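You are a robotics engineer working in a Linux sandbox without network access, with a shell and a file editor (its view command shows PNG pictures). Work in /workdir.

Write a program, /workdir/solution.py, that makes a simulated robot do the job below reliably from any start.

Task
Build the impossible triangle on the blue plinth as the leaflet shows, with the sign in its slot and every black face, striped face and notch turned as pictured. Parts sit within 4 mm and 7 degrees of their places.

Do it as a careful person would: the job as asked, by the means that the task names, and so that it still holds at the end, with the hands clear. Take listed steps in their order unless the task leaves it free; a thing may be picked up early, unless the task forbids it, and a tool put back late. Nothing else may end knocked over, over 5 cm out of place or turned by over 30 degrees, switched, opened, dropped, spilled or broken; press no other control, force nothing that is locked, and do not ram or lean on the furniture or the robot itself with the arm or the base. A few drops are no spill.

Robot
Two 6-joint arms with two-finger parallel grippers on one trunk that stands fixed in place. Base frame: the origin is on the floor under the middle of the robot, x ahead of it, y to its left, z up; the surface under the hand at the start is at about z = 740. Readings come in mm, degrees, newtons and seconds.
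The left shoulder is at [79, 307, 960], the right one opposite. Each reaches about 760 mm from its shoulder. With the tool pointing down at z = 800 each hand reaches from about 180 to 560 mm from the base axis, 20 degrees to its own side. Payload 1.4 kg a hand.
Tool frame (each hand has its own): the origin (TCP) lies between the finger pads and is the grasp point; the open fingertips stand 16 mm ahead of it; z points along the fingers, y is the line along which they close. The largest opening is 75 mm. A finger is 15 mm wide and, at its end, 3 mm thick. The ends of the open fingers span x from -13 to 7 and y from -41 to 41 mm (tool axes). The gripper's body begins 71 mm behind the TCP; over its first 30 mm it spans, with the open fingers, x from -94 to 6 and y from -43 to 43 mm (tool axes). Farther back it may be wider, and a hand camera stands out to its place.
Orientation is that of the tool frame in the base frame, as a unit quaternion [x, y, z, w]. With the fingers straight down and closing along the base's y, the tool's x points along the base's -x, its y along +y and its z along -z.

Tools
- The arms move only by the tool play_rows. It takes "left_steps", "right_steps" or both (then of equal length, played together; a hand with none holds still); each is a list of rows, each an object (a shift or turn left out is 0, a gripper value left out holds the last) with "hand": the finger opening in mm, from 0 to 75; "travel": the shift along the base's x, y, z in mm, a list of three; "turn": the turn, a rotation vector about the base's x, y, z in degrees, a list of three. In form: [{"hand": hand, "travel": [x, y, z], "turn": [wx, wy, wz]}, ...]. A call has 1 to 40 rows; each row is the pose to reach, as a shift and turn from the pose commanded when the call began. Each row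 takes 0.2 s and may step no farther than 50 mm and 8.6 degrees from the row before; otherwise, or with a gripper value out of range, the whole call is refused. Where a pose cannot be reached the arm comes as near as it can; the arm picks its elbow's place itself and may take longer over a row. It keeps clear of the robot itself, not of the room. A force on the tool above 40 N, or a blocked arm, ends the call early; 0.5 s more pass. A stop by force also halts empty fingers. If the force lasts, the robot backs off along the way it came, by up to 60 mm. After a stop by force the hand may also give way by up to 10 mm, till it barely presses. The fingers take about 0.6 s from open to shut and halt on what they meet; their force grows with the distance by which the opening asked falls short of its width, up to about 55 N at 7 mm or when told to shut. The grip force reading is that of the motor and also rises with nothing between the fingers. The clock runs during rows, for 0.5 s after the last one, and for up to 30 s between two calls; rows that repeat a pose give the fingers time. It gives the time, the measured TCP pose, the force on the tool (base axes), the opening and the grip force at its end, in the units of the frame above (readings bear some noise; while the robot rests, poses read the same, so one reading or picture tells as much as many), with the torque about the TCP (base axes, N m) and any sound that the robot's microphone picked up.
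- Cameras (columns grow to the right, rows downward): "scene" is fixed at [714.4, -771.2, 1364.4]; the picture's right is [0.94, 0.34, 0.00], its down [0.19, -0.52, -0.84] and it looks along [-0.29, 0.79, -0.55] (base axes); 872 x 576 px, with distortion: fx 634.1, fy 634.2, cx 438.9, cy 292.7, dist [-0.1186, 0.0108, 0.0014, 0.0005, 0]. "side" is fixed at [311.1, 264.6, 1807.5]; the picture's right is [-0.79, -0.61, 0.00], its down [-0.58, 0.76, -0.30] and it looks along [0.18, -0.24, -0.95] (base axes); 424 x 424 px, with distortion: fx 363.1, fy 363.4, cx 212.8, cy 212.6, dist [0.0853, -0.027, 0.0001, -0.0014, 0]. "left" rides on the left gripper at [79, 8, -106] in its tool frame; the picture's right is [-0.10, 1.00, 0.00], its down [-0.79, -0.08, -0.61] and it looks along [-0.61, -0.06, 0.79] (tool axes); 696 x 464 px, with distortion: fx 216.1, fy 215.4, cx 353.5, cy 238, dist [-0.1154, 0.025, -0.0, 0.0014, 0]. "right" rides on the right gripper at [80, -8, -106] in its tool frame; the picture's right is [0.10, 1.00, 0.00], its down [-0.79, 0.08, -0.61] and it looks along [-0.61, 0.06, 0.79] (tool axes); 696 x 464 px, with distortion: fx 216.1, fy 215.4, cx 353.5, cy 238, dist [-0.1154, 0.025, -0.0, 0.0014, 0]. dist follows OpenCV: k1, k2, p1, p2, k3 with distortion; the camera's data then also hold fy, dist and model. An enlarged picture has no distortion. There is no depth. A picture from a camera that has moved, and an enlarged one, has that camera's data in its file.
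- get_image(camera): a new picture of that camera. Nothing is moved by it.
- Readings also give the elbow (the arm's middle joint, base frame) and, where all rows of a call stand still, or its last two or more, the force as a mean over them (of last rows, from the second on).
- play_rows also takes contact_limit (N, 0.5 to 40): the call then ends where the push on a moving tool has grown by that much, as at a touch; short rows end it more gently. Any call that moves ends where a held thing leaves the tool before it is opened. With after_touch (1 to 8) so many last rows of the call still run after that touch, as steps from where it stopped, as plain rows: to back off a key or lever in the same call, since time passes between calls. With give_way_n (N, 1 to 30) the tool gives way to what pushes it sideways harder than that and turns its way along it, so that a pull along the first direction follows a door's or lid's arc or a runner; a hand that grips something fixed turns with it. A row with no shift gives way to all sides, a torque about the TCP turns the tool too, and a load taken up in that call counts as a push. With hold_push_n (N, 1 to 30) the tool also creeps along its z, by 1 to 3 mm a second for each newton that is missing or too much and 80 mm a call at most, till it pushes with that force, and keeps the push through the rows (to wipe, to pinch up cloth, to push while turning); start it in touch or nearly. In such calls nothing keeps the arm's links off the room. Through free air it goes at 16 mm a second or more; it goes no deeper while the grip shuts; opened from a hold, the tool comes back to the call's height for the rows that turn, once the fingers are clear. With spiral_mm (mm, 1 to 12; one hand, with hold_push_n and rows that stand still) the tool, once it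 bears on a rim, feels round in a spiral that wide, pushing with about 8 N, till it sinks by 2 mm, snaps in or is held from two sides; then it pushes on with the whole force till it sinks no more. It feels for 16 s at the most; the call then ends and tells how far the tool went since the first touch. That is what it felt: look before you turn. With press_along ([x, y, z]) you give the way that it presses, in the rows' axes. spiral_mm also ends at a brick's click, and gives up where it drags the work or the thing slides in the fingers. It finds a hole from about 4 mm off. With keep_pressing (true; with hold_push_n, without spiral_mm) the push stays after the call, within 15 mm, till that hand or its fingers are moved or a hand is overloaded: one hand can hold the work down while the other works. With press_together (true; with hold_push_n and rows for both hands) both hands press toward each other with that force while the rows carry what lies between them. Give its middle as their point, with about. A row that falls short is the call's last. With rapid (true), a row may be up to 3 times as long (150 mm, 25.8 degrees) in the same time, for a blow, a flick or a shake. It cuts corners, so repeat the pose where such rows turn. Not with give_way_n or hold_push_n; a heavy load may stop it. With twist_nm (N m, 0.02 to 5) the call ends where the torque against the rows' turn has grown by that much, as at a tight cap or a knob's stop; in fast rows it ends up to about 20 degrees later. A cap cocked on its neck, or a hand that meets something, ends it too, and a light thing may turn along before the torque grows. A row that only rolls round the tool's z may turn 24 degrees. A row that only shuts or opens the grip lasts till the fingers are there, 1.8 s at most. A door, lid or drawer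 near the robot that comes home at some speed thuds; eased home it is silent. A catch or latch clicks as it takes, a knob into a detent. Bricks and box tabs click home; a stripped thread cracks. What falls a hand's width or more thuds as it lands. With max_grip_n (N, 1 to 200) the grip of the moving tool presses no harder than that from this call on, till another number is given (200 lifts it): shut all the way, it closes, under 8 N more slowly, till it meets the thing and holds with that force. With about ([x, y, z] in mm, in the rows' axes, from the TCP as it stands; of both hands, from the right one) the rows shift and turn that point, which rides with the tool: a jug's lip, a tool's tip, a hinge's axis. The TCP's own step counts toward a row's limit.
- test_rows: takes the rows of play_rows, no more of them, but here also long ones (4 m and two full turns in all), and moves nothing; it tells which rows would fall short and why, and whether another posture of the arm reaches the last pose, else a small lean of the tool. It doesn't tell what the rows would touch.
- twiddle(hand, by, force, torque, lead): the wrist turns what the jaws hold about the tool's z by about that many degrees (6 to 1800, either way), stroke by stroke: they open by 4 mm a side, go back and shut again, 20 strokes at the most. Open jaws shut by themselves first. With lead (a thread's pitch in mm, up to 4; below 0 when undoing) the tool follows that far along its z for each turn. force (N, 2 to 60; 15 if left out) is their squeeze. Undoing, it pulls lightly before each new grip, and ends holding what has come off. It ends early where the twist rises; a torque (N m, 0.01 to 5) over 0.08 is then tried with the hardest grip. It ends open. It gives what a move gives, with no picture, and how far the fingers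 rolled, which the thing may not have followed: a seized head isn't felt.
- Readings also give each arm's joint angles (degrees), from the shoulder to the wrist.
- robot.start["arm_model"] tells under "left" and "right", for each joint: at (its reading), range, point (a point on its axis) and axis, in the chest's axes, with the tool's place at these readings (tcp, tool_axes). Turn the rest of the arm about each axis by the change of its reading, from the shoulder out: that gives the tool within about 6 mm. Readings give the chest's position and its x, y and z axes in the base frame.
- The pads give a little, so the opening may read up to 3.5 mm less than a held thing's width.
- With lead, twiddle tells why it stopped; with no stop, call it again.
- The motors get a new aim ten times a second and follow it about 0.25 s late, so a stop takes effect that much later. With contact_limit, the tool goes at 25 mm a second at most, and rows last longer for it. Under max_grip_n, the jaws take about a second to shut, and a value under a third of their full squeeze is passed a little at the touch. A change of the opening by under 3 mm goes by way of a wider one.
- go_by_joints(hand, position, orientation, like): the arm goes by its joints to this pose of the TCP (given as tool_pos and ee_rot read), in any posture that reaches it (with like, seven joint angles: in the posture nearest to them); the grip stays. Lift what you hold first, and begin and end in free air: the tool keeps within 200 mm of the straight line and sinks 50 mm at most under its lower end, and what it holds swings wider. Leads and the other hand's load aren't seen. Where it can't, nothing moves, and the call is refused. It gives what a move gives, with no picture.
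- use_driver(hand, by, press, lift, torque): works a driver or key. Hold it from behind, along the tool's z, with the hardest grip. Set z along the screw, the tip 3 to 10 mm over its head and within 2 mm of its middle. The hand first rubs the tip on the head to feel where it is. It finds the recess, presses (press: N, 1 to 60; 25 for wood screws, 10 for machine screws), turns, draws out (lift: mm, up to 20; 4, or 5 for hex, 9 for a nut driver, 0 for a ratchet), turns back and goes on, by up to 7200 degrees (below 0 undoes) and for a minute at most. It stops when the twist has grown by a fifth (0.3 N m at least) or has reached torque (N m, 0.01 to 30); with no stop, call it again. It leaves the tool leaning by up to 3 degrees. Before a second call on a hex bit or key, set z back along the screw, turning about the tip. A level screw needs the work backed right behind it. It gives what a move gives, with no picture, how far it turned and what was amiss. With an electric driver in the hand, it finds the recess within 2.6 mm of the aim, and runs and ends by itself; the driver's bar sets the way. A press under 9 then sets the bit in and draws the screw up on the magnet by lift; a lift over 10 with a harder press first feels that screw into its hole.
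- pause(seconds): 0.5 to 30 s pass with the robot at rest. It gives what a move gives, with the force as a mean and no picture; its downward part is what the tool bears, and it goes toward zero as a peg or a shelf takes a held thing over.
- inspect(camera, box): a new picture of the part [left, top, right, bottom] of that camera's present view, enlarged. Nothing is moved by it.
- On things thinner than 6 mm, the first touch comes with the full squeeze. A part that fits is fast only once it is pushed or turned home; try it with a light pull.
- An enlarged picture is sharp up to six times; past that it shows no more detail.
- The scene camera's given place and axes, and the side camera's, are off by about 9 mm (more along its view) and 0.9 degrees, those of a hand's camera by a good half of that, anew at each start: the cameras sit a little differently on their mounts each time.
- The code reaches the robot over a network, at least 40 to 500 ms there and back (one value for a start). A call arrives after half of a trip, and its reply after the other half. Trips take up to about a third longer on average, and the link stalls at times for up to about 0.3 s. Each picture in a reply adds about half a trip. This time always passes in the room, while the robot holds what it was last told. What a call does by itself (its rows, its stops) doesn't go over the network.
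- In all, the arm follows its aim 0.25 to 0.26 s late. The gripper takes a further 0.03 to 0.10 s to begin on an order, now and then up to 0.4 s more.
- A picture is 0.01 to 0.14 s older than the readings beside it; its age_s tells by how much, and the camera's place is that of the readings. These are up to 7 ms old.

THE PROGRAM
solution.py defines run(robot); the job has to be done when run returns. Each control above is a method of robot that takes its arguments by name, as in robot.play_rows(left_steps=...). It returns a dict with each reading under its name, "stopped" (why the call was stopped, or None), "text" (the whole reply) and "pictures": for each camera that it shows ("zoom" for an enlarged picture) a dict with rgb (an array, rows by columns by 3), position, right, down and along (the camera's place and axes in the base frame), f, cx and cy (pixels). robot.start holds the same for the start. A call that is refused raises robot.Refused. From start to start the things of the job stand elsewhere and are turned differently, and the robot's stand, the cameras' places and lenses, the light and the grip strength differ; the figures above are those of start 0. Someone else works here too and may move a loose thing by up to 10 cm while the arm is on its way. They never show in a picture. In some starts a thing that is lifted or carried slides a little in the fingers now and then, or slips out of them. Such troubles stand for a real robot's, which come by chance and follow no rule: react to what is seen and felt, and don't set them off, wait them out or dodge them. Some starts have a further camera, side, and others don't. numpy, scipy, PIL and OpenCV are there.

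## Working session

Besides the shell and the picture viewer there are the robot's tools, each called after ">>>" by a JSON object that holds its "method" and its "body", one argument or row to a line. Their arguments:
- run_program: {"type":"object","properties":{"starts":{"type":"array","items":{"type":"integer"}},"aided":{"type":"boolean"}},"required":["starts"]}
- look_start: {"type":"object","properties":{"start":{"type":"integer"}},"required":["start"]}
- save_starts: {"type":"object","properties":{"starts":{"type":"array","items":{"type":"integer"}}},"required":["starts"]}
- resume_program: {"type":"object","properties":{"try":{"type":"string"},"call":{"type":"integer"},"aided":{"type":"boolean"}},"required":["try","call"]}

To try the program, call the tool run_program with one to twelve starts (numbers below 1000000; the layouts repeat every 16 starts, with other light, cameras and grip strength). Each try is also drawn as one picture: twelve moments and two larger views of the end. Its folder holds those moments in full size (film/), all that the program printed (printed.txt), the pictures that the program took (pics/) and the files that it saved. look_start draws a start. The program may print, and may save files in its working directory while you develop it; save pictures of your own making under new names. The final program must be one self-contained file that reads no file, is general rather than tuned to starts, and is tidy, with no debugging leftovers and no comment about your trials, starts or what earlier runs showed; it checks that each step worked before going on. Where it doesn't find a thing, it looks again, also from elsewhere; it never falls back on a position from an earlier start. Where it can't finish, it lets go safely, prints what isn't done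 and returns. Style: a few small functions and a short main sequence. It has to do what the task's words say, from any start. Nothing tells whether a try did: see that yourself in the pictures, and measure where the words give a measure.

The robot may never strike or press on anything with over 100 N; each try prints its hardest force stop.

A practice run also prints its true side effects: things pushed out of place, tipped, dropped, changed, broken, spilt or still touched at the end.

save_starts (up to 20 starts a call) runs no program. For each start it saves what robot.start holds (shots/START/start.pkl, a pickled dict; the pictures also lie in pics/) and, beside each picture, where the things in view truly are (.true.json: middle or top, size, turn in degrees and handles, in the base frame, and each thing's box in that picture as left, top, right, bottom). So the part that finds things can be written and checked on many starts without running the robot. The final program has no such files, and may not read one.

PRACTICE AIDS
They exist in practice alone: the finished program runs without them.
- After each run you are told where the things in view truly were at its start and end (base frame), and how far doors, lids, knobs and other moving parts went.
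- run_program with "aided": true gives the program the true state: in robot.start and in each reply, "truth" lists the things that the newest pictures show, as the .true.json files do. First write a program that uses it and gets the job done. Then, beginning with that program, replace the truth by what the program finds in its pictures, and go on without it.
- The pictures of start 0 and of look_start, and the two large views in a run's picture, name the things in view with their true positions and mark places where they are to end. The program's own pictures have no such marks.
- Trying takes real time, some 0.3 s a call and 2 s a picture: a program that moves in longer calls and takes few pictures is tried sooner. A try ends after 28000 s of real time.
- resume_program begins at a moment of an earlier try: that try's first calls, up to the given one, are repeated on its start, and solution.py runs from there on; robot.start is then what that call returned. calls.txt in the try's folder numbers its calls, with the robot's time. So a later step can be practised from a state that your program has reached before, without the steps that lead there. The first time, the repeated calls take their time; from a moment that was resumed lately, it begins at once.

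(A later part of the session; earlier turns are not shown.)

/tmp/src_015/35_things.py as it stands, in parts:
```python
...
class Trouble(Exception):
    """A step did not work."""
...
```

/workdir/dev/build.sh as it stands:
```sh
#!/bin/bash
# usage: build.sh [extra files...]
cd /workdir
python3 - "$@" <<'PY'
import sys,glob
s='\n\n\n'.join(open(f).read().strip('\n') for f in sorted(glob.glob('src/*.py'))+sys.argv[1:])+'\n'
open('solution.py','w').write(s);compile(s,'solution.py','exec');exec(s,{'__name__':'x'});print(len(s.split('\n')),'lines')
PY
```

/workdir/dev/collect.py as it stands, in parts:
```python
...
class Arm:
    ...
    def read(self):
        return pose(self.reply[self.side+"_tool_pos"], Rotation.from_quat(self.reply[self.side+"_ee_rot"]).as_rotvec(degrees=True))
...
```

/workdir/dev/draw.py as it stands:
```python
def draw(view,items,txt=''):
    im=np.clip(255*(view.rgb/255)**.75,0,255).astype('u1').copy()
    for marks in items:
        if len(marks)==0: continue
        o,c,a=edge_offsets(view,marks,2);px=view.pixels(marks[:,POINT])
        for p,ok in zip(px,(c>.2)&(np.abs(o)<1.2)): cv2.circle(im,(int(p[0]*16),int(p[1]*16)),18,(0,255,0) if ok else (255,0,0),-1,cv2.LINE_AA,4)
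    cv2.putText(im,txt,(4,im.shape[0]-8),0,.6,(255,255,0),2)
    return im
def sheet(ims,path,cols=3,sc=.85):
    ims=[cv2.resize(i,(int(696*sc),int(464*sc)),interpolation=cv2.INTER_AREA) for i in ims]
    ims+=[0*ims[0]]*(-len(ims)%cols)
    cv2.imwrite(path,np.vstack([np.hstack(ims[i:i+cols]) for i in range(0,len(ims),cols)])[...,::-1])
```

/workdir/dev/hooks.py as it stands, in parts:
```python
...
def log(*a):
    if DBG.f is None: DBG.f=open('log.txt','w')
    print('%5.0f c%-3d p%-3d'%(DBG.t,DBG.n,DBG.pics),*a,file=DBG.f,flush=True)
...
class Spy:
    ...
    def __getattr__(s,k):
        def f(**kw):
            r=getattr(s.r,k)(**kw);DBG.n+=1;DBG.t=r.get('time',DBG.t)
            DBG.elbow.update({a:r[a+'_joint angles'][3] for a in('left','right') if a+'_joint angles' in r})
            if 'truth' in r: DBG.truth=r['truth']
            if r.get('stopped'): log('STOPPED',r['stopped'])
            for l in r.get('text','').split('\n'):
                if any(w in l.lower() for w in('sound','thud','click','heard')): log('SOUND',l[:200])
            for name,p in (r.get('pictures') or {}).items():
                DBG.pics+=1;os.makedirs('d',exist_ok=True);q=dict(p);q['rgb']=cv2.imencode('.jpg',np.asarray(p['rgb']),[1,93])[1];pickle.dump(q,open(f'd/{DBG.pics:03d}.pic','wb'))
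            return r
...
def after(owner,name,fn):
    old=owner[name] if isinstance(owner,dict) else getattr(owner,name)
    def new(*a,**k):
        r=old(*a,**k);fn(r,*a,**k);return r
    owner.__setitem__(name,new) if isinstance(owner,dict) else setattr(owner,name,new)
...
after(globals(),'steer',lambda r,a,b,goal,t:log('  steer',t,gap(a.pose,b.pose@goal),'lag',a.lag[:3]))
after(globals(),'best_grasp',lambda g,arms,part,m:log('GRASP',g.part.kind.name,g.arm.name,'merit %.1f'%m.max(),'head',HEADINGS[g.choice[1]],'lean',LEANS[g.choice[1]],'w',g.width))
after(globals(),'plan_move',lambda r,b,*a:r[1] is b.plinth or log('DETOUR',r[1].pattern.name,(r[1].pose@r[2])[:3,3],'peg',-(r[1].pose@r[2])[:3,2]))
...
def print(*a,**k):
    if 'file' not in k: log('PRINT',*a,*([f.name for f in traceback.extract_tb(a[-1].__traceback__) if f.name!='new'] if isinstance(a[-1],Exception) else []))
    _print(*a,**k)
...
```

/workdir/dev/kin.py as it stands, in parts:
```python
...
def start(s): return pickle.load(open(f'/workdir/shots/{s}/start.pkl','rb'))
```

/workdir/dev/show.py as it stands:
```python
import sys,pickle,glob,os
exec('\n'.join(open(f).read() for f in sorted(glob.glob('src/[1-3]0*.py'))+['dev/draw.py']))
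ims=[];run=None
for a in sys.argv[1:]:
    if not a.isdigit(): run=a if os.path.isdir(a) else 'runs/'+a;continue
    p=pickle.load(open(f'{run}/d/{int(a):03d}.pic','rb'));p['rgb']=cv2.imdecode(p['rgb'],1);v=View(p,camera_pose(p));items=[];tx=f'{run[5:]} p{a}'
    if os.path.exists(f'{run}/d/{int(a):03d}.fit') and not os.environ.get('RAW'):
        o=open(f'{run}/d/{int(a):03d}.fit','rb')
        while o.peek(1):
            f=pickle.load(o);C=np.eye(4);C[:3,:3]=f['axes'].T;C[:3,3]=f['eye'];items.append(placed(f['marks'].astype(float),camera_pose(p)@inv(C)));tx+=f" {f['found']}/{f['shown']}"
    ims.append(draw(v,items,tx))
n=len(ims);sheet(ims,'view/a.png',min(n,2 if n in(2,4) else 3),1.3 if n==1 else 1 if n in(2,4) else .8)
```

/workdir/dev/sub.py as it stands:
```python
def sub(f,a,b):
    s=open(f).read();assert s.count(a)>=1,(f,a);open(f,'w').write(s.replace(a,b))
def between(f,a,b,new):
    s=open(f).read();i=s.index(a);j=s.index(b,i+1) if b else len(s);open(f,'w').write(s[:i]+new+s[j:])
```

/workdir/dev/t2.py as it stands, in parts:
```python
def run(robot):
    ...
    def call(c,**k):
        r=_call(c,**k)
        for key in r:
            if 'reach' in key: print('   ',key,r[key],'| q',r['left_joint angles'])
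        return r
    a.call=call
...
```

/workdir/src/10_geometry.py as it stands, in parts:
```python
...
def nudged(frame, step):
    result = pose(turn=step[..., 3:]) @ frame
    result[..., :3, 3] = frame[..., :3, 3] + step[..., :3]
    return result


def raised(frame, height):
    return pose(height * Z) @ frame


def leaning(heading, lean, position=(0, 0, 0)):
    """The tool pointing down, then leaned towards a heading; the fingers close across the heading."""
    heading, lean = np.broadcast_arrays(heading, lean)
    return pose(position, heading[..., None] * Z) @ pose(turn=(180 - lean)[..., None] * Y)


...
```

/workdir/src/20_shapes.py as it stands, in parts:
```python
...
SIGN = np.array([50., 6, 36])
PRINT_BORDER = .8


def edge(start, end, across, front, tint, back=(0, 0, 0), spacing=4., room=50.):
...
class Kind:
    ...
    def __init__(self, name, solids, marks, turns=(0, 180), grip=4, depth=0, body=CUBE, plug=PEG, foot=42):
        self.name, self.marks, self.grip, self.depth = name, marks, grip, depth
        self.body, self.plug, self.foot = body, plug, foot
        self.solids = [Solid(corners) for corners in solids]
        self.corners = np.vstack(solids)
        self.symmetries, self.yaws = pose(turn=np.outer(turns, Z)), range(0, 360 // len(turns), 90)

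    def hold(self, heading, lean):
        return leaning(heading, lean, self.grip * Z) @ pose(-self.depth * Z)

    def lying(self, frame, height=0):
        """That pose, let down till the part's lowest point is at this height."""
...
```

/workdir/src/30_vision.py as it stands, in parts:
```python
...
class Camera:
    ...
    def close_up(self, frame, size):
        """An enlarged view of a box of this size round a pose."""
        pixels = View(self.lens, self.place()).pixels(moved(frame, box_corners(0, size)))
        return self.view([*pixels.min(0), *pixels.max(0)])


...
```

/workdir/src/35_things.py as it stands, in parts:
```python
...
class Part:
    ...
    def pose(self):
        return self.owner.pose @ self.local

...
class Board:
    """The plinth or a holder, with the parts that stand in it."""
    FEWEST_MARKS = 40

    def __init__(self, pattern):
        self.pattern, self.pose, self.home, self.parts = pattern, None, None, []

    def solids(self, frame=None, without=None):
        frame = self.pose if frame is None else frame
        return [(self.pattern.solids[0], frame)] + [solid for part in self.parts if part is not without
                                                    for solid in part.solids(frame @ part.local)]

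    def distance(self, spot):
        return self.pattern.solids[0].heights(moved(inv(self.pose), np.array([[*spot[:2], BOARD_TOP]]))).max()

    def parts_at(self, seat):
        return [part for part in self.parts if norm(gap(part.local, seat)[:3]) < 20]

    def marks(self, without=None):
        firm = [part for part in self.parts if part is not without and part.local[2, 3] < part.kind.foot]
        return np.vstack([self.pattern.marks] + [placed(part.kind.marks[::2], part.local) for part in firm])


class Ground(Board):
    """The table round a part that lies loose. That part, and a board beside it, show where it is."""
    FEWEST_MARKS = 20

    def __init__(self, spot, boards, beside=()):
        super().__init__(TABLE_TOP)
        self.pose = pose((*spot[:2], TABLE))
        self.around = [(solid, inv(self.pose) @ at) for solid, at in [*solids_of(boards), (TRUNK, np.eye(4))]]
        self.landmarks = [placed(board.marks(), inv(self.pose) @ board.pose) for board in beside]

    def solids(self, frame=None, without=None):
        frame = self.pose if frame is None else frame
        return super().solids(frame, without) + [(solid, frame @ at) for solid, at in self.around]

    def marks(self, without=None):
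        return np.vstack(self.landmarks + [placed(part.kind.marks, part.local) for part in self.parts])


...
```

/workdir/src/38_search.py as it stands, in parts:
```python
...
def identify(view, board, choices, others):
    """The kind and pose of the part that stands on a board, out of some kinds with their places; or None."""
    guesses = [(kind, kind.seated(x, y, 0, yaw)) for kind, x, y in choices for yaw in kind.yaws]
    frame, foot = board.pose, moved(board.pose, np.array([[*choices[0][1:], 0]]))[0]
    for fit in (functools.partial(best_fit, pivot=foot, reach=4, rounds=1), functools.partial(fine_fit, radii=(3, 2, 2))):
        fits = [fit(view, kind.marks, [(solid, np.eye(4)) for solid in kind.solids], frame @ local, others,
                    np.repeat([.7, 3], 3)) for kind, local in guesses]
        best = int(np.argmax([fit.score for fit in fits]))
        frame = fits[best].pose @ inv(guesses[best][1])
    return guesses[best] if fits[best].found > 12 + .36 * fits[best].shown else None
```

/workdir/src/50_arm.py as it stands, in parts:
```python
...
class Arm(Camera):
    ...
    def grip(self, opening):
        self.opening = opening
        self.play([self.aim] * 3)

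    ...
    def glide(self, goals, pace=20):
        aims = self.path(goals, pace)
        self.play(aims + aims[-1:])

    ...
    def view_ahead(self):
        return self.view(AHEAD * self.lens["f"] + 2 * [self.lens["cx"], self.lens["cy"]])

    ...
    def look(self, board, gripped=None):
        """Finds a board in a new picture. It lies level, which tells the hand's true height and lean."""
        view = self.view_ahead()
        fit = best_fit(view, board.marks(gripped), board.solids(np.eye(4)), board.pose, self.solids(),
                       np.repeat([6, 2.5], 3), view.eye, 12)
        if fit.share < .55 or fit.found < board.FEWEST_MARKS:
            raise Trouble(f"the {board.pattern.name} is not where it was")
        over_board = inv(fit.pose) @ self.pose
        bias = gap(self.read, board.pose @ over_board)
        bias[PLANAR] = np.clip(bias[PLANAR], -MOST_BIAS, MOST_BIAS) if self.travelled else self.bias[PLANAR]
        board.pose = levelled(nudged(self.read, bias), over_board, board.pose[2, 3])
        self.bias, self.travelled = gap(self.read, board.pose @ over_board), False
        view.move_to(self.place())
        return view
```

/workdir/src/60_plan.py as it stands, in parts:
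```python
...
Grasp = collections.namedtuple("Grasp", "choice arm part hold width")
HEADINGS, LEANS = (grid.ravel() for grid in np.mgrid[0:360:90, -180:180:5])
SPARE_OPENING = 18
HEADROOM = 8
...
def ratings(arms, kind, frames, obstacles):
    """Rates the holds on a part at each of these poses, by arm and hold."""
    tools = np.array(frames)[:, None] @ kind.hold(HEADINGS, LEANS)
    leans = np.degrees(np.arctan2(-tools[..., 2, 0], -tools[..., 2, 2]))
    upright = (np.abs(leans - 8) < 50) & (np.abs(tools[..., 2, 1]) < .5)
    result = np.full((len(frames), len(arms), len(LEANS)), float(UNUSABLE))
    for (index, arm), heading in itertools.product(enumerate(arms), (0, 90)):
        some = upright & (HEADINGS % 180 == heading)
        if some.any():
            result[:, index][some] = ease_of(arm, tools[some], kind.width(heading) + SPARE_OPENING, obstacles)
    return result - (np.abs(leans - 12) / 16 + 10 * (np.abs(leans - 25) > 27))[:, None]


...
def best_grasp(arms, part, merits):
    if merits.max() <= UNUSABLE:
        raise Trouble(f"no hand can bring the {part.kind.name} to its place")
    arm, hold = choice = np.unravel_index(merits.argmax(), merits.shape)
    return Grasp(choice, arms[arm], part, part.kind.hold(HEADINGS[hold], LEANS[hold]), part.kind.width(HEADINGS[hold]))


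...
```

```bash
cd /workdir && python3 dev/show.py 026_start0 67 022_start35 231; dev/build.sh dev/hooks.py dev/drop.py
```

```text
1398 lines
```

View /workdir/view/a.png

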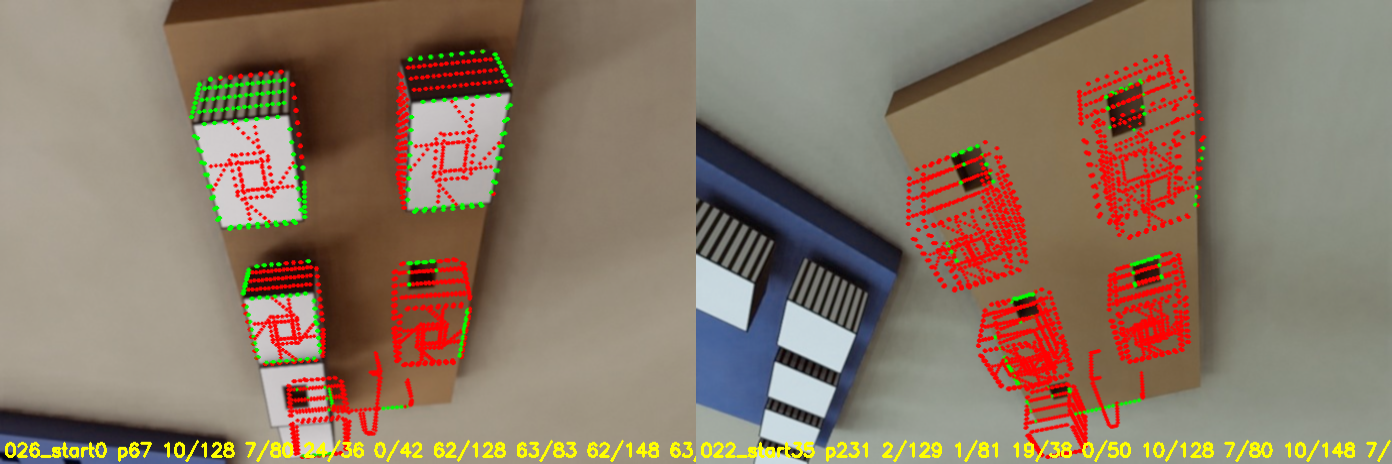

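```bash
cd /workdir && python3 - <<'EOF'
import glob,re,numpy as np
M=[]
for f in sorted(glob.glob('/workdir/runs/02[1-8]*/log.txt')):
    for l in open(f):
        if ' ident ' in l:
            s,n=max(tuple(map(int,x.split('/'))) for x in l.split() if '/' in x);M.append((round((s+n)/2-16-.3*n,1),s,n))
print(sorted(m for m in M if abs(m[0])<7))
exec(open('/workdir/dev/sub.py').read())
sub('src/38_search.py','12 + .36 *','16 + .3 *')
EOF
dev/build.sh dev/hooks.py dev/drop.py
```

```text
[(-3.5, 11, 35), (-2.8, 12, 36), (-1.8, 10, 46), (5.0, 10, 80), (5.0, 10, 80), (5.0, 30, 30), (5.0, 30, 30), (5.0, 30, 30), (5.0, 30, 30), (5.0, 30, 30), (5.0, 30, 30), (5.1, 25, 43), (5.1, 25, 43), (5.3, 23, 49), (5.3, 23, 49), (5.3, 23, 49), (5.3, 23, 49), (5.4, 22, 52), (6.0, 12, 80), (6.0, 12, 80), (6.6, 26, 48), (6.6, 26, 48), (6.7, 25, 51)]
1398 lines
```

>>> {"method": "run_program", "body": {
  "starts": [0,1,5,9,10,11,12,13]
}}

```text
start 0: the program ran to its end; ended at 314 s after 107 calls; force stops 0; side effects: none; picture: runs/029_start0/film.png
truly, at the start (base frame, mm): plinth middle [509.0, 24.0, 752.0], turned -131.0 degrees; plain cube middle [341.0, 303.0, 779.0], turned -113.0 degrees; socket cube middle [535.0, -272.0, 779.0], turned 18.0 degrees; plain cube middle [368.0, 367.0, 779.0], turned -23.0 degrees; plain cube middle [468.0, -294.0, 779.0], turned -72.0 degrees; plain cube middle [405.0, 275.0, 779.0], turned -23.0 degrees; plain cube middle [490.0, -360.0, 779.0], turned -72.0 degrees; plain cube middle [466.0, 249.0, 779.0], turned -113.0 degrees; socket cube middle [433.0, 339.0, 779.0], turned -113.0 degrees; notched cube middle [556.0, -339.0, 779.0], turned -72.0 degrees; title sign middle [610.0, -286.0, 768.0], turned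 -72.0 degrees; cube holder middle [417.0, 308.0, 752.0], turned -113.0 degrees; sign holder middle [544.0, -306.0, 752.0], turned -72.0 degrees
truly, at the end (base frame, mm): plinth middle [508.0, 25.0, 752.0], turned -132.0 degrees; plain cube middle [341.0, 303.0, 779.0], turned -113.0 degrees; socket cube middle [535.0, -272.0, 779.0], turned 18.0 degrees; plain cube middle [368.0, 367.0, 779.0], turned -23.0 degrees; plain cube middle [468.0, -294.0, 779.0], turned -72.0 degrees; plain cube middle [402.0, 277.0, 779.0], turned -23.0 degrees; plain cube middle [490.0, -360.0, 779.0], turned -72.0 degrees; plain cube middle [464.0, 251.0, 779.0], turned -113.0 degrees; socket cube middle [415.0, 20.0, 779.0], turned -131.0 degrees; notched cube middle [556.0, -339.0, 779.0], turned -72.0 degrees; title sign middle [610.0, -286.0, 768.0], turned -72.0 degrees; cube holder middle [417.0, 308.0, 752.0], turned -113.0 degrees; sign holder middle [544.0, -306.0, 752.0], turned -72.0 degrees
Trouble: fake drop
The triangle is built.
ran to end, robot time 313.9 real 626 cpu 128

start 1: the program ran to its end; ended at 322 s after 127 calls; force stops 0; side effects: none; picture: runs/029_start1/film.png
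truly, at the start (base frame, mm): plinth middle [507.0, 53.0, 752.0], turned -161.0 degrees; plain cube middle [488.0, 218.0, 779.0], turned -89.0 degrees; socket cube middle [449.0, -190.0, 779.0], turned -1.0 degrees; plain cube middle [487.0, 288.0, 779.0], turned 1.0 degrees; plain cube middle [379.0, -188.0, 779.0], turned -91.0 degrees; plain cube middle [558.0, 219.0, 779.0], turned 1.0 degrees; plain cube middle [377.0, -258.0, 779.0], turned -91.0 degrees; plain cube middle [625.0, 220.0, 779.0], turned -89.0 degrees; socket cube middle [557.0, 289.0, 779.0], turned -89.0 degrees; notched cube middle [447.0, -260.0, 779.0], turned -91.0 degrees; title sign middle [515.0, -226.0, 768.0], turned -91.0 degrees; sign holder middle [446.0, -225.0, 752.0], turned -91.0 degrees; cube holder middle [556.0, 254.0, 752.0], turned -89.0 degrees
truly, at the end (base frame, mm): plinth middle [507.0, 53.0, 752.0], turned -161.0 degrees; plain cube middle [488.0, 218.0, 779.0], turned -89.0 degrees; socket cube middle [449.0, -190.0, 779.0], turned -1.0 degrees; plain cube middle [487.0, 285.0, 779.0], turned 1.0 degrees; plain cube middle [379.0, -188.0, 779.0], turned -91.0 degrees; plain cube middle [558.0, 219.0, 779.0], turned 1.0 degrees; plain cube middle [377.0, -258.0, 779.0], turned -91.0 degrees; plain cube middle [625.0, 220.0, 779.0], turned -89.0 degrees; socket cube middle [423.0, 94.0, 779.0], turned 19.0 degrees; notched cube middle [447.0, -260.0, 779.0], turned -91.0 degrees; title sign middle [515.0, -226.0, 768.0], turned -91.0 degrees; sign holder middle [446.0, -225.0, 752.0], turned -91.0 degrees; cube holder middle [556.0, 254.0, 752.0], turned -89.0 degrees
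Trouble: fake drop
Trouble: the fallen part is not where it was
The triangle is built.
ran to end, robot time 321.9 real 600 cpu 109

start 5: the program ran to its end; ended at 575 s after 256 calls; force stops 0; side effects: none; picture: runs/029_start5/film.png
truly, at the start (base frame, mm): plinth middle [542.0, 1.0, 752.0], turned -128.0 degrees; plain cube middle [479.0, 301.0, 779.0], turned -98.0 degrees; socket cube middle [387.0, -259.0, 779.0], turned 20.0 degrees; plain cube middle [489.0, 370.0, 779.0], turned -8.0 degrees; plain cube middle [321.0, -283.0, 779.0], turned -70.0 degrees; plain cube middle [548.0, 291.0, 779.0], turned -8.0 degrees; plain cube middle [344.0, -348.0, 779.0], turned -70.0 degrees; plain cube middle [614.0, 281.0, 779.0], turned -98.0 degrees; socket cube middle [558.0, 360.0, 779.0], turned -98.0 degrees; notched cube middle [410.0, -325.0, 779.0], turned -70.0 degrees; title sign middle [462.0, -269.0, 768.0], turned -70.0 degrees; sign holder middle [397.0, -293.0, 752.0], turned -70.0 degrees; cube holder middle [551.0, 326.0, 752.0], turned -98.0 degrees
truly, at the end (base frame, mm): plinth middle [536.0, 6.0, 752.0], turned -126.0 degrees; plain cube middle [385.0, -261.0, 779.0], turned -70.0 degrees; socket cube middle [444.0, -9.0, 779.0], turned -127.0 degrees; plain cube middle [488.0, 370.0, 779.0], turned -8.0 degrees; plain cube middle [320.0, -283.0, 779.0], turned -70.0 degrees; plain cube middle [547.0, 291.0, 779.0], turned -8.0 degrees; plain cube middle [344.0, -349.0, 779.0], turned -70.0 degrees; plain cube middle [521.0, 98.0, 779.0], turned -126.0 degrees; socket cube middle [557.0, 360.0, 779.0], turned -98.0 degrees; notched cube middle [409.0, -325.0, 779.0], turned -70.0 degrees; title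 sign middle [460.0, -270.0, 768.0], turned -70.0 degrees; sign holder middle [395.0, -293.0, 752.0], turned -70.0 degrees; cube holder middle [550.0, 326.0, 752.0], turned -98.0 degrees
Trouble: fake drop
Trouble: fake drop
The triangle is built.
ran to end, robot time 575.0 real 866 cpu 122

start 9: the program ran to its end; ended at 381 s after 167 calls; force stops 0; side effects: none; picture: runs/029_start9/film.png
truly, at the start (base frame, mm): plinth middle [533.0, 17.0, 752.0], turned -131.0 degrees; plain cube middle [499.0, 304.0, 779.0], turned -53.0 degrees; socket cube middle [477.0, -248.0, 779.0], turned 32.0 degrees; plain cube middle [457.0, 360.0, 779.0], turned 37.0 degrees; plain cube middle [417.0, -285.0, 779.0], turned -58.0 degrees; plain cube middle [555.0, 346.0, 779.0], turned 37.0 degrees; plain cube middle [454.0, -344.0, 779.0], turned -58.0 degrees; plain cube middle [608.0, 386.0, 779.0], turned -53.0 degrees; socket cube middle [513.0, 402.0, 779.0], turned -53.0 degrees; notched cube middle [513.0, -307.0, 779.0], turned -58.0 degrees; title sign middle [552.0, -242.0, 768.0], turned -58.0 degrees; sign holder middle [493.0, -279.0, 752.0], turned -58.0 degrees; cube holder middle [532.0, 373.0, 752.0], turned -53.0 degrees
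truly, at the end (base frame, mm): plinth middle [530.0, 11.0, 752.0], turned -128.0 degrees; plain cube middle [499.0, 304.0, 779.0], turned -53.0 degrees; socket cube middle [477.0, -248.0, 779.0], turned 32.0 degrees; plain cube middle [457.0, 360.0, 779.0], turned 37.0 degrees; plain cube middle [417.0, -285.0, 779.0], turned -58.0 degrees; plain cube middle [555.0, 346.0, 779.0], turned 37.0 degrees; plain cube middle [454.0, -344.0, 779.0], turned -58.0 degrees; plain cube middle [608.0, 386.0, 779.0], turned -53.0 degrees; socket cube middle [437.0, 0.0, 779.0], turned -130.0 degrees; notched cube middle [513.0, -307.0, 779.0], turned -58.0 degrees; title sign middle [552.0, -242.0, 768.0], turned -58.0 degrees; cube holder middle [532.0, 372.0, 752.0], turned -53.0 degrees; sign holder middle [493.0, -279.0, 752.0], turned -58.0 degrees
Trouble: fake drop
Trouble: the left arm was stopped: out of reach
The triangle is built.
ran to end, robot time 380.8 real 731 cpu 108

start 10: the program ran to its end; ended at 701 s after 320 calls; force stops 0; side effects: none; picture: runs/029_start10/film.png
truly, at the start (base frame, mm): plinth middle [583.0, 16.0, 752.0], turned -129.0 degrees; plain cube middle [433.0, 260.0, 779.0], turned -80.0 degrees; socket cube middle [466.0, -166.0, 779.0], turned -4.0 degrees; plain cube middle [421.0, 329.0, 779.0], turned 10.0 degrees; plain cube middle [396.0, -160.0, 779.0], turned -94.0 degrees; plain cube middle [502.0, 272.0, 779.0], turned 10.0 degrees; plain cube middle [391.0, -230.0, 779.0], turned -94.0 degrees; plain cube middle [568.0, 284.0, 779.0], turned -80.0 degrees; socket cube middle [490.0, 341.0, 779.0], turned -80.0 degrees; notched cube middle [461.0, -235.0, 779.0], turned -94.0 degrees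; title sign middle [530.0, -206.0, 768.0], turned -94.0 degrees; cube holder middle [494.0, 306.0, 752.0], turned -80.0 degrees; sign holder middle [461.0, -200.0, 752.0], turned -94.0 degrees
truly, at the end (base frame, mm): plinth middle [579.0, 11.0, 752.0], turned -127.0 degrees; plain cube middle [433.0, 260.0, 779.0], turned -80.0 degrees; socket cube middle [462.0, -169.0, 779.0], turned -4.0 degrees; plain cube middle [421.0, 329.0, 779.0], turned 10.0 degrees; plain cube middle [391.0, -164.0, 779.0], turned -94.0 degrees; plain cube middle [502.0, 272.0, 779.0], turned 10.0 degrees; plain cube middle [386.0, -235.0, 779.0], turned -94.0 degrees; plain cube middle [568.0, 284.0, 779.0], turned -80.0 degrees; socket cube middle [486.0, -2.0, 779.0], turned -128.0 degrees; notched cube middle [456.0, -240.0, 779.0], turned -94.0 degrees; title sign middle [603.0, -67.0, 768.0], turned -127.0 degrees; cube holder middle [494.0, 306.0, 752.0], turned -80.0 degrees; sign holder middle [456.0, -205.0, 752.0], turned -94.0 degrees
Trouble: fake drop
Trouble: fake drop
Trouble: something is in the way of the left hand
Trouble: something is in the way of the left hand
Trouble: the left arm was stopped: out of reach
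The triangle is built.
ran to end, robot time 701.1 real 1138 cpu 200

start 11: the program ran to its end; ended at 312 s after 121 calls; force stops 0; side effects: none; picture: runs/029_start11/film.png
truly, at the start (base frame, mm): plinth middle [549.0, 48.0, 752.0], turned -129.0 degrees; plain cube middle [348.0, 348.0, 779.0], turned -119.0 degrees; socket cube middle [371.0, -229.0, 779.0], turned 37.0 degrees; plain cube middle [382.0, 409.0, 779.0], turned -29.0 degrees; plain cube middle [315.0, -271.0, 779.0], turned -53.0 degrees; plain cube middle [410.0, 314.0, 779.0], turned -29.0 degrees; plain cube middle [357.0, -327.0, 779.0], turned -53.0 degrees; plain cube middle [468.0, 282.0, 779.0], turned -119.0 degrees; socket cube middle [444.0, 375.0, 779.0], turned -119.0 degrees; notched cube middle [413.0, -285.0, 779.0], turned -53.0 degrees; title sign middle [445.0, -216.0, 768.0], turned -53.0 degrees; sign holder middle [390.0, -258.0, 752.0], turned -53.0 degrees; cube holder middle [425.0, 346.0, 752.0], turned -119.0 degrees
truly, at the end (base frame, mm): plinth middle [549.0, 49.0, 752.0], turned -129.0 degrees; plain cube middle [348.0, 348.0, 779.0], turned -119.0 degrees; socket cube middle [371.0, -229.0, 779.0], turned 37.0 degrees; plain cube middle [382.0, 409.0, 779.0], turned -29.0 degrees; plain cube middle [315.0, -271.0, 779.0], turned -53.0 degrees; plain cube middle [410.0, 314.0, 779.0], turned -29.0 degrees; plain cube middle [357.0, -327.0, 779.0], turned -53.0 degrees; plain cube middle [467.0, 279.0, 779.0], turned -119.0 degrees; socket cube middle [456.0, 39.0, 779.0], turned -130.0 degrees; notched cube middle [413.0, -285.0, 779.0], turned -53.0 degrees; title sign middle [445.0, -216.0, 768.0], turned -53.0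 degrees; cube holder middle [425.0, 346.0, 752.0], turned -119.0 degrees; sign holder middle [390.0, -258.0, 752.0], turned -53.0 degrees
Trouble: fake drop
The triangle is built.
ran to end, robot time 311.6 real 585 cpu 118

start 12: the program ran to its end; ended at 479 s after 136 calls; force stops 0; side effects: none; picture: runs/029_start12/film.png
truly, at the start (base frame, mm): plinth middle [520.0, 9.0, 752.0], turned -125.0 degrees; plain cube middle [528.0, 287.0, 779.0], turned -60.0 degrees; socket cube middle [431.0, -292.0, 779.0], turned 20.0 degrees; plain cube middle [493.0, 347.0, 779.0], turned 30.0 degrees; plain cube middle [365.0, -316.0, 779.0], turned -70.0 degrees; plain cube middle [589.0, 322.0, 779.0], turned 30.0 degrees; plain cube middle [388.0, -382.0, 779.0], turned -70.0 degrees; plain cube middle [647.0, 356.0, 779.0], turned -60.0 degrees; socket cube middle [554.0, 382.0, 779.0], turned -60.0 degrees; notched cube middle [454.0, -358.0, 779.0], turned -70.0 degrees; title sign middle [505.0, -303.0, 768.0], turned -70.0 degrees; sign holder middle [440.0, -326.0, 752.0], turned -70.0 degrees; cube holder middle [569.0, 351.0, 752.0], turned -60.0 degrees
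truly, at the end (base frame, mm): plinth middle [520.0, 9.0, 752.0], turned -125.0 degrees; plain cube middle [530.0, 284.0, 779.0], turned -59.0 degrees; socket cube middle [431.0, -292.0, 779.0], turned 20.0 degrees; plain cube middle [493.0, 347.0, 779.0], turned 30.0 degrees; plain cube middle [365.0, -316.0, 779.0], turned -70.0 degrees; plain cube middle [589.0, 322.0, 779.0], turned 30.0 degrees; plain cube middle [388.0, -382.0, 779.0], turned -70.0 degrees; plain cube middle [647.0, 356.0, 779.0], turned -60.0 degrees; socket cube middle [501.0, 305.0, 780.0], turned -50.0 degrees; notched cube middle [454.0, -358.0, 779.0], turned -70.0 degrees; title sign middle [505.0, -303.0, 768.0], turned -70.0 degrees; sign holder middle [440.0, -326.0, 752.0], turned -70.0 degrees; cube holder middle [569.0, 351.0, 752.0], turned -60.0 degrees
Trouble: fake drop
Trouble: no hand can bring the socket cube to its place
Trouble: no hand can bring the socket cube to its place
Trouble: no hand can bring the socket cube to its place
Trouble: no hand can bring the socket cube to its place
Not done: socket cube
ran to end, robot time 479.1 real 802 cpu 259

start 13: the program ran to its end; ended at 223 s after 102 calls; force stops 0; side effects: none; picture: runs/029_start13/film.png
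truly, at the start (base frame, mm): plinth middle [559.0, 19.0, 752.0], turned -139.0 degrees; plain cube middle [419.0, 246.0, 779.0], turned -60.0 degrees; socket cube middle [512.0, -197.0, 779.0], turned 26.0 degrees; plain cube middle [383.0, 306.0, 779.0], turned 30.0 degrees; plain cube middle [449.0, -229.0, 779.0], turned -64.0 degrees; plain cube middle [479.0, 281.0, 779.0], turned 30.0 degrees; plain cube middle [480.0, -291.0, 779.0], turned -64.0 degrees; plain cube middle [537.0, 315.0, 779.0], turned -60.0 degrees; socket cube middle [444.0, 341.0, 779.0], turned -60.0 degrees; notched cube middle [543.0, -260.0, 779.0], turned -64.0 degrees; title sign middle [587.0, -199.0, 768.0], turned -64.0 degrees; cube holder middle [460.0, 310.0, 752.0], turned -60.0 degrees; sign holder middle [526.0, -230.0, 752.0], turned -64.0 degrees
truly, at the end (base frame, mm): plinth middle [558.0, 18.0, 752.0], turned -138.0 degrees; plain cube middle [419.0, 246.0, 779.0], turned -59.0 degrees; socket cube middle [512.0, -197.0, 779.0], turned 26.0 degrees; plain cube middle [383.0, 306.0, 779.0], turned 30.0 degrees; plain cube middle [449.0, -229.0, 779.0], turned -64.0 degrees; plain cube middle [479.0, 281.0, 779.0], turned 31.0 degrees; plain cube middle [480.0, -291.0, 779.0], turned -64.0 degrees; plain cube middle [537.0, 315.0, 779.0], turned -59.0 degrees; socket cube middle [465.0, 24.0, 779.0], turned 42.0 degrees; notched cube middle [543.0, -260.0, 779.0], turned -64.0 degrees; title sign middle [587.0, -199.0, 768.0], turned -64.0 degrees; cube holder middle [460.0, 310.0, 752.0], turned -60.0 degrees; sign holder middle [526.0, -230.0, 752.0], turned -64.0 degrees
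Trouble: fake drop
The triangle is built.
ran to end, robot time 222.9 real 447 cpu 64
```

```bash
cd /workdir && dev/R 029 1 5 9 10 12 | grep -vE 'STOCK|any' | head -75;  dev/R 029 0 1 5 9 10 11 12 13 | grep -B1 FALLEN | grep any | awk '{print $(NF-2), $NF}' | tr '\n' ';'; echo; dev/R 029 0 1 5 9 10 11 12 13 | grep -c any
```

```text
== 1
 64 p20 DROPPED socket [-90 15]
 104 p33 FALLEN [534 362 756] peg [1.0 -0.2 0.0] y [-0.2 -1.0 0.0]
 104 p33 GRASP socket left -44 head 180 lean -75 w 32
 104 p33 DETOUR ground [280 100 756] peg [-0.5 -0.9 -0.0]
 139 p35  the ground is not where it was pick pick take_hold steer look
 179 p48 FALLEN [619 417 756] peg [1.0 -0.1 -0.0] y [-0.1 -1.0 -0.0]
 179 p48 GRASP socket left -47 head 180 lean -55 w 32
 179 p48 DETOUR ground [280 100 756] peg [-0.5 -0.9 -0.0]
 242 p54 GRASP socket left -31 head 0 lean 50 w 32
== 5
 65 p19 DROPPED socket [-56 15]
 111 p34 FALLEN [347 -153 756] peg [-0.9 -0.5 -0.0] y [-0.0 -0.0 1.0]
 111 p34 GRASP socket right -40 head 270 lean 105 w 32
 111 p34 DETOUR ground [280 100 756] peg [-0.5 -0.9 -0.0]
 168 p40 GRASP socket left -31 head 270 lean 50 w 32
 243 p59 GRASP socket right -9.5 head 0 lean 25 w 32
 279 p66 GRASP plain left -9.5 head 90 lean 25 w 32
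 307 p71 SOUND heard: thud
 310 p71 DROPPED plain [18 -43]
 349 p84 FALLEN [471 202 756] peg [0.2 1.0 0.0] y [1.0 -0.2 0.0]
 349 p84 GRASP plain left -55 head 0 lean 100 w 32
 349 p84 DETOUR ground [280 125 756] peg [0.0 1.0 -0.0]
 410 p90 GRASP plain right -40 head 180 lean -40 w 32
 410 p90 DETOUR holder [375 -263 792] peg [-0.0 -0.0 -1.0]
 478 p106 GRASP plain left -12 head 90 lean 35 w 32
 540 p124 GRASP socket right -9.4 head 0 lean 20 w 32
== 9
 64 p17 DROPPED socket [-1.2 -24]
 141 p35 FALLEN [485 454 760] peg [0.4 -0.9 0.4] y [-0.1 0.3 0.9]
 141 p35 GRASP socket left -46 head 90 lean -90 w 32
 141 p35 DETOUR ground [280 100 756] peg [-0.5 -0.9 -0.0]
 208 p43 GRASP socket left -28 head 270 lean 50 w 32
 281 p61  the left arm was stopped: out of reach plug_in let_go _g grip play
 313 p71 GRASP socket right -10 head 0 lean 30 w 32
== 10
 86 p24 DROPPED sign [-31 95]
 141 p40 FALLEN [492 -97 743] peg [-0.8 -0.6 -0.0] y [-0.0 0.0 -1.0]
 141 p40 GRASP sign right -57 head 90 lean 105 w 50
 141 p40 DETOUR ground [280 100 743] peg [-0.5 -0.9 -0.0]
 183 p46 GRASP sign left -43 head 90 lean 55 w 50
 243 p64 GRASP socket right -9.5 head 0 lean 25 w 32
 275 p71 GRASP socket left -9.8 head 90 lean 25 w 32
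 304 p76 DROPPED socket [97 1.5]
 368 p93 FALLEN [522 457 756] peg [0.7 -0.7 -0.0] y [-0.0 0.0 -1.0]
 368 p93 GRASP socket left -35 head 90 lean 50 w 32
 416 p97  something is in the way of the left hand pick pick take_hold steer ease
 455 p110 FALLEN [522 461 756] peg [0.7 -0.7 0.0] y [-0.0 -0.0 1.0]
 455 p110 GRASP socket left -34 head 270 lean 50 w 32
 498 p114  something is in the way of the left hand pick pick take_hold steer ease
 543 p132 FALLEN [528 460 756] peg [0.7 -0.7 -0.0] y [0.0 -0.0 1.0]
 543 p132 GRASP socket left -43 head 270 lean 50 w 32
 616 p149  the left arm was stopped: out of reach plug_in let_go _g grip play
 645 p160 GRASP socket right -13 head 0 lean 35 w 32
== 12
 69 p19 DROPPED socket [-27 -56]
 130 p35 FALLEN [489 289 780] peg [0.8 0.6 0.0] y [-0.0 0.0 1.0]
 130 p35  no hand can bring the socket to its place plan_move best_grasp
 236 p55 FALLEN [489 289 780] peg [0.8 0.6 -0.0] y [0.0 0.0 1.0]
 236 p55  no hand can bring the socket to its place plan_move best_grasp
 357 p73 FALLEN [491 303 780] peg [0.8 0.6 0.0] y [0.0 -0.0 -1.0]
 357 p73  no hand can bring the socket to its place plan_move best_grasp
 450 p90 FALLEN [491 302 780] peg [0.8 0.7 0.0] y [-0.0 0.0 1.0]
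 450 p90  no hand can bring the socket to its place plan_move best_grasp
 479 p90 PRINT Not done: socket
70 0.83;145 1.00;102 0.88;136 0.94;67 0.87;104 0.88;53 1.00;121 0.92;151 0.88;114 0.93;156 0.97;136 0.83;86 1.00;135 0.82;137 0.84;143 0.84;
48
```

```bash
cd /workdir && dev/L 029_start10 | awk '$1>=368 && $1<=416 || $1>=543 && $1<=616' | grep -v any | cut -c1-130; dev/L 029_start9 | awk '$1>=270 && $1<=281' | cut -c1-130; python3 dev/show.py 029_start10 97 135 149
```

```text
 368 c181 p93 FALLEN [522.0 457.9 756.0] peg [0.7 -0.7 -0.0] y [-0.0 0.0 -1.0]
 368 c181 p93 GRASP socket cube left merit -35.9 head 90 lean 50 w 32.0
 412 c188 p96 steer 5 [-0.2 0.6 0.3 -1.8 2.6 0.5] lag [0.5 0.4 -0.5]
 416 c190 p97 PRINT Trouble: something is in the way of the left hand worked build build add_part pick pick take_hold steer ease
 543 c241 p132 FALLEN [528.0 460.2 756.0] peg [0.7 -0.7 -0.0] y [0.0 -0.0 1.0]
 543 c241 p132 GRASP socket cube left merit -43.0 head 270 lean 50 w 32.0
 578 c245 p134 steer 5 [0.4 -0.6 2.5 2.0 0.0 -0.3] lag [-0.2 -0.2 -1.1]
 583 c250 p137 steer 2.5 [0.4 0.5 1.9 0.1 -0.3 0.2] lag [-0.5 -0.2 -0.4]
 585 c252 p138 held 31.1 [0.1 0.2 -6.4 -0.1 -0.6 0.2]
 601 c259 p141 steer 6 [2.3 -0.9 5.1 -0.4 0.1 -0.1] lag [0.3 -0.7 0.6]
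 604 c262 p143 steer 2.5 [0.8 -0.0 -1.5 0.2 0.2 0.0] lag [0.6 -0.1 -0.5]
 606 c263 p143 WAY [-1 -1] outward 1
 606 c265 p145 slide c [-2.1 -3.8 -0.3] tilt [7.6 6.6 -1.3] dq [-0.0 1.0 0.1 1.8 -0.1] elb 106
 609 c268 p147 slide c [0.9 0.9 -3.8] tilt [7.3 7.8 -0.4] dq [0.6 0.7 -0.1 0.4 -1.1] elb 103
 614 c271 p149 press c [0.5 0.9 -13.0] tilt [0.2 0.2 -0.4] dq [0.0 1.0 0.7 1.2 -0.2] elb 113
 616 c272 p149 PRINT Trouble: the left arm was stopped: out of reach worked build build add_part plug_in let_go _g grip play
 270 c103 p55 WAY [1 -1] outward 1
 270 c105 p57 slide c [-2.4 -3.0 -0.6] tilt [8.1 7.7 0.1] dq [0.2 0.7 0.4 1.9 0.2] elb 118
 272 c108 p59 slide c [0.0 -1.3 -5.2] tilt [7.8 9.7 -0.4] dq [-0.5 0.5 -0.5 0.9 1.6] elb 117
 279 c111 p61 press c [0.2 -0.8 -13.7] tilt [0.9 0.3 -0.6] dq [0.2 1.3 0.4 1.3 1.2] elb 129
 281 c112 p61 PRINT Trouble: the left arm was stopped: out of reach worked build build add_part plug_in let_go _g grip play
```

View /workdir/view/a.png

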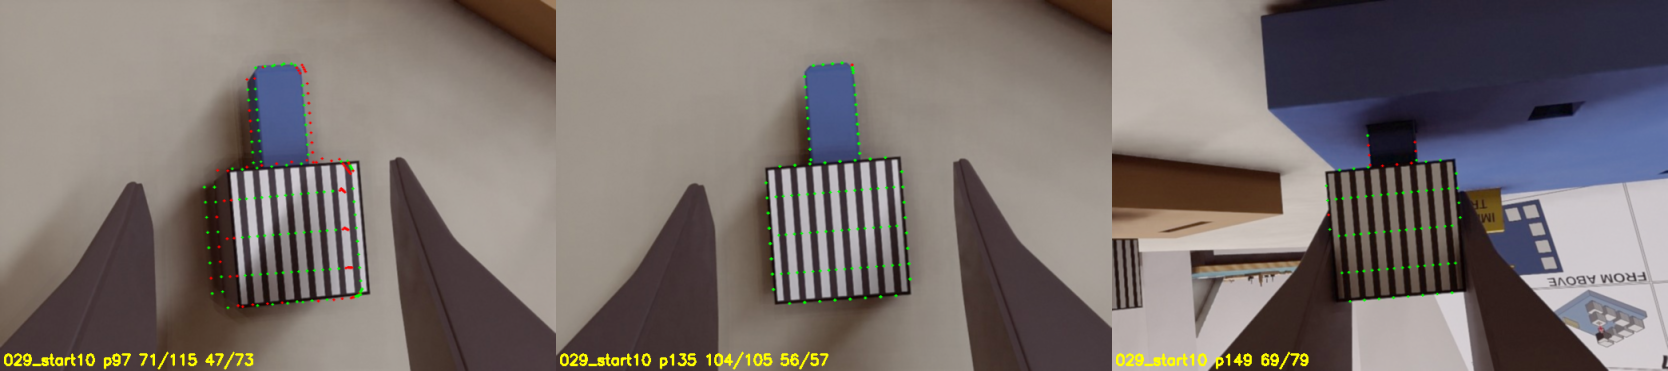

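```bash
cd /workdir && awk '$3=="p94"||$3=="p95"||$3=="p96"||$3=="p111"||$3=="p112"||$3=="p113"||$3=="p133"' runs/029_start10/log.txt | grep fit; python3 dev/show.py 029_start10 94 95 111; python3 - <<'EOF'
import glob,re,numpy as np
A=[]
for f in glob.glob('/workdir/runs/02[6-9]*/log.txt'):
    L=open(f).read().split('\n');on=0
    for i,l in enumerate(L[:-3]):
        if 'GRASP' in l: on=1
        if 'held' in l or 'PRINT' in l: on=0
        w=l.split()
        if on and ' fit ' in l and int(w[4])<500 and not any('meas' in x and x.split()[2]==w[2] for x in L[i:i+3]):
            v=np.array(re.findall(r'-?\d+\.\d',l.split('[')[1]),float);A.append((float(w[7]),round(np.linalg.norm(v[3:5]))))
print(sorted(A)[:25],len(A),sorted(A,key=lambda a:-a[1])[:12])
EOF
```

```text
  406 c184 p94      fit 476 94 113 0.83 [-7.7 11.2  8.4 -0.3  9.9  0.1]
  410 c186 p95      fit 476 105 114 0.92 [-5.9 -4.9 -6.2 -5.7  2.9 -1.1]
  412 c188 p96      fit 476 86 113 0.76 [-3.7 -1.4 -1.4 -2.0  2.9  0.6]
  488 c211 p111     fit 476 94 122 0.77 [-2.6  6.3  3.3 -3.1  2.6 -2.0]
  491 c213 p112     fit 476 86 113 0.76 [-4.4 -6.3 -0.9 -2.5  7.5  2.0]
  494 c215 p113     fit 476 99 113 0.88 [-2.4 -1.8  1.4 -2.5  3.8  0.6]
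  574 c243 p133     fit 476 78 97 0.80 [-4.5  7.3  4.9  1.8  0.9  0.1]
[(0.0, 0), (0.43, 15), (0.53, 8), (0.76, 4), (0.76, 8), (0.77, 2), (0.77, 4), (0.78, 0), (0.8, 1), (0.8, 2), (0.8, 2), (0.8, 3), (0.81, 0), (0.81, 1), (0.82, 0), (0.82, 1), (0.83, 10), (0.84, 7), (0.85, 0), (0.85, 0), (0.85, 1), (0.85, 1), (0.85, 2), (0.86, 0), (0.86, 1)] 153 [(0.94, 21), (0.43, 15), (0.83, 10), (0.76, 8), (0.53, 8), (0.84, 7), (0.92, 6), (0.87, 6), (0.88, 5), (1.0, 4), (0.76, 4), (0.77, 4)]
```

View /workdir/view/a.png

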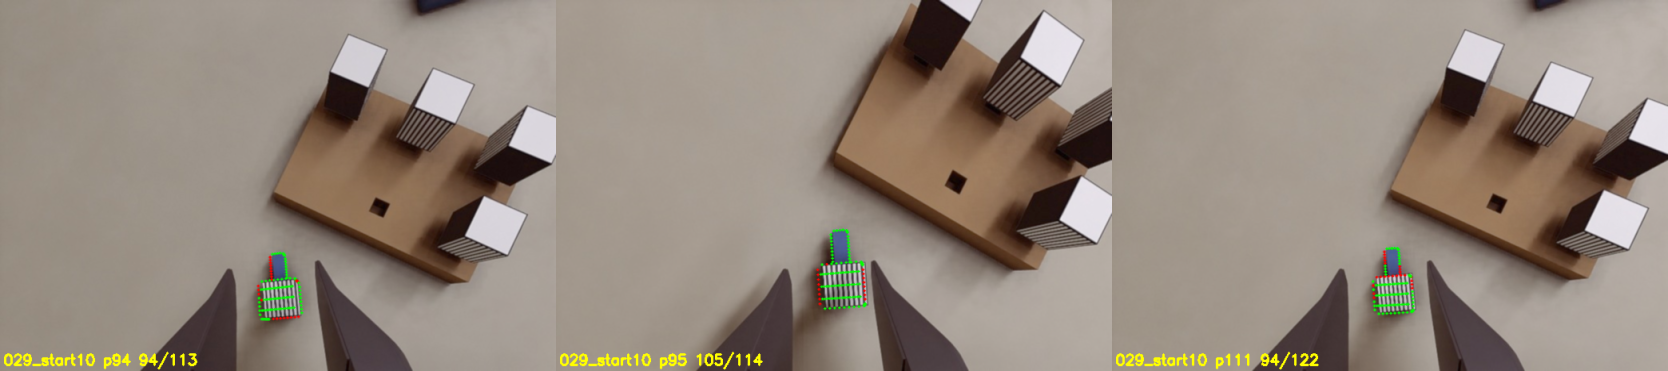

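```bash
cd /workdir && python3 - <<'EOF'
exec(open('/workdir/dev/sub.py').read())
f='src/35_things.py'
sub(f,'    FEWEST_MARKS = 40\n','    FEWEST_MARKS, SPREAD = 40, (6, 2.5)\n')
sub(f,'    FEWEST_MARKS = 20\n','    FEWEST_MARKS, SPREAD = 20, (9, 1.2)\n')
sub(f,'''    def distance(self, spot):''','''    def view_by(self, arm):
        return arm.view_ahead()

    def distance(self, spot):''')
sub(f,'''    def marks(self, without=None):
        return np.vstack(self.landmarks''','''    def view_by(self, arm):
        return arm.close_up(self.parts[0].pose, (110, 110, 60))

    def marks(self, without=None):
        return np.vstack(self.landmarks''')
f='src/50_arm.py'
sub(f,'''true height and lean."""
        view = self.view_ahead()''','''true height and lean."""
        view = board.view_by(self)''')
sub(f,'np.repeat([6, 2.5], 3), view.eye, 12)','np.repeat(board.SPREAD, 3), view.eye, 12)')
f='src/20_shapes.py'
sub(f,'''    def hold(self, heading, lean):
        return leaning(heading, lean, self.grip * Z) @ pose(-self.depth * Z)

''','')
sub(f,'''        self.name, self.marks, self.grip, self.depth = name, marks, grip, depth
        self.body, self.plug, self.foot = body, plug, foot
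''','''        self.name, self.marks, self.body, self.plug, self.foot = name, marks, body, plug, foot
        self.holds = leaning(HEADINGS, LEANS, grip * Z) @ pose(np.outer(depth + SHORT_BY, -Z))
''')
sub(f,'PRINT_BORDER = .8\n','PRINT_BORDER = .8\nHEADINGS, LEANS, SHORT_BY = (grid.ravel() for grid in np.mgrid[0:360:90, -180:180:5, 0:8:7])\n')
f='src/60_plan.py'
sub(f,'HEADINGS, LEANS = (grid.ravel() for grid in np.mgrid[0:360:90, -180:180:5])\n','')
sub(f,'kind.hold(HEADINGS, LEANS)','kind.holds')
sub(f,'part.kind.hold(HEADINGS[hold], LEANS[hold])','part.kind.holds[hold]')
sub(f,'10 * (np.abs(leans - 25) > 27))','10 * (np.abs(leans - 25) > 27) + 3 * SHORT_BY)')
sub('dev/hooks.py',"            if r.get('stopped')","            for key in r:\n                if 'reach' in key: log('STOPPED',key[:10],r[key],r['left_joint angles'],r['right_joint angles'],r['left_tool_pos'])\n            if r.get('stopped')")
sub('dev/hooks.py',"'w',g.width","'w',g.width,'short'*int(SHORT_BY[g.choice[1]]>0)")
open('dev/drop2.py','w').write('''# ======== one fake drop in a whole build
class DR: step=None;phase=None;rng=None;todo=None
def _drop(phase,part):
    if DR.todo is None or not DR.todo or DR.todo[0]!=DR.step or phase!=DR.phase: return
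    DR.step=None;r=DR.rng;arm=part.owner
    if phase=='lift': arm.glide([nudged(arm.pose,r.uniform(-10,10,6)*[1,1,0,1,1,1]+[0,0,r.uniform(-30,30),0,0,0])],10)
    if phase=='carry':
        arm.glide([raised(arm.pose,70)]);arm.glide([pose((DR.bench.plinth.pose[:3,3]-arm.pose[:3,3])*[1,1,0]*r.uniform(.2,.6))@arm.pose])
    arm.grip(min(75,arm.width+12));arm.glide([raised(arm.pose,50)]);arm.grip(0)
    log('DROPPED',part.kind.name,phase);raise Trouble('fake drop')
after(globals(),'pick',lambda r,g:(_drop('lift',g.part),_drop('carry',g.part)))
after(globals(),'steer',lambda r,a,b,goal,t:a.parts and _drop('above' if t==6 else 'near',a.parts[0]))
_build=build
def build(bench,todo):
    if DR.todo is None:
        h=int(abs(bench.arms[0].robot.start['right_tool_pos'][1])*10+bench.arms[0].lens['f']*100);r=DR.rng=np.random.default_rng(h)
        DR.todo,DR.bench=todo,bench;DR.step=r.choice([0,1,3,4,5,6,7,8,8,9,9,9]);DR.phase=r.choice(['lift','lift','carry','carry','above','near']);log('TODO',DR.step,DR.phase)
    _build(bench,todo)
''')
EOF
export OMP_NUM_THREADS=1; dev/build.sh dev/hooks.py && (timeout 550 python3 dev/mock.py 8 9 10 11 >/dev/null & timeout 550 python3 dev/mock.py 12 13 14 15 >/dev/null; wait); dev/M 8 9 10 11 12 13 14 15 > /tmp/after.txt; diff <(sed 's/cpu.*//' /tmp/before.txt) <(sed 's/cpu.*//' /tmp/after.txt); head -1 /tmp/after.txt; dev/build.sh dev/hooks.py dev/drop2.py
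```

```text
1375 lines
8: sir15/25 sol9/25 sol9/20 pll11/20 plr11/35 pll10/35 pll9/25 pll12/25 plr10/20 sor10/25 sor10/35 nor11/30 cpu 20 
1395 lines
```

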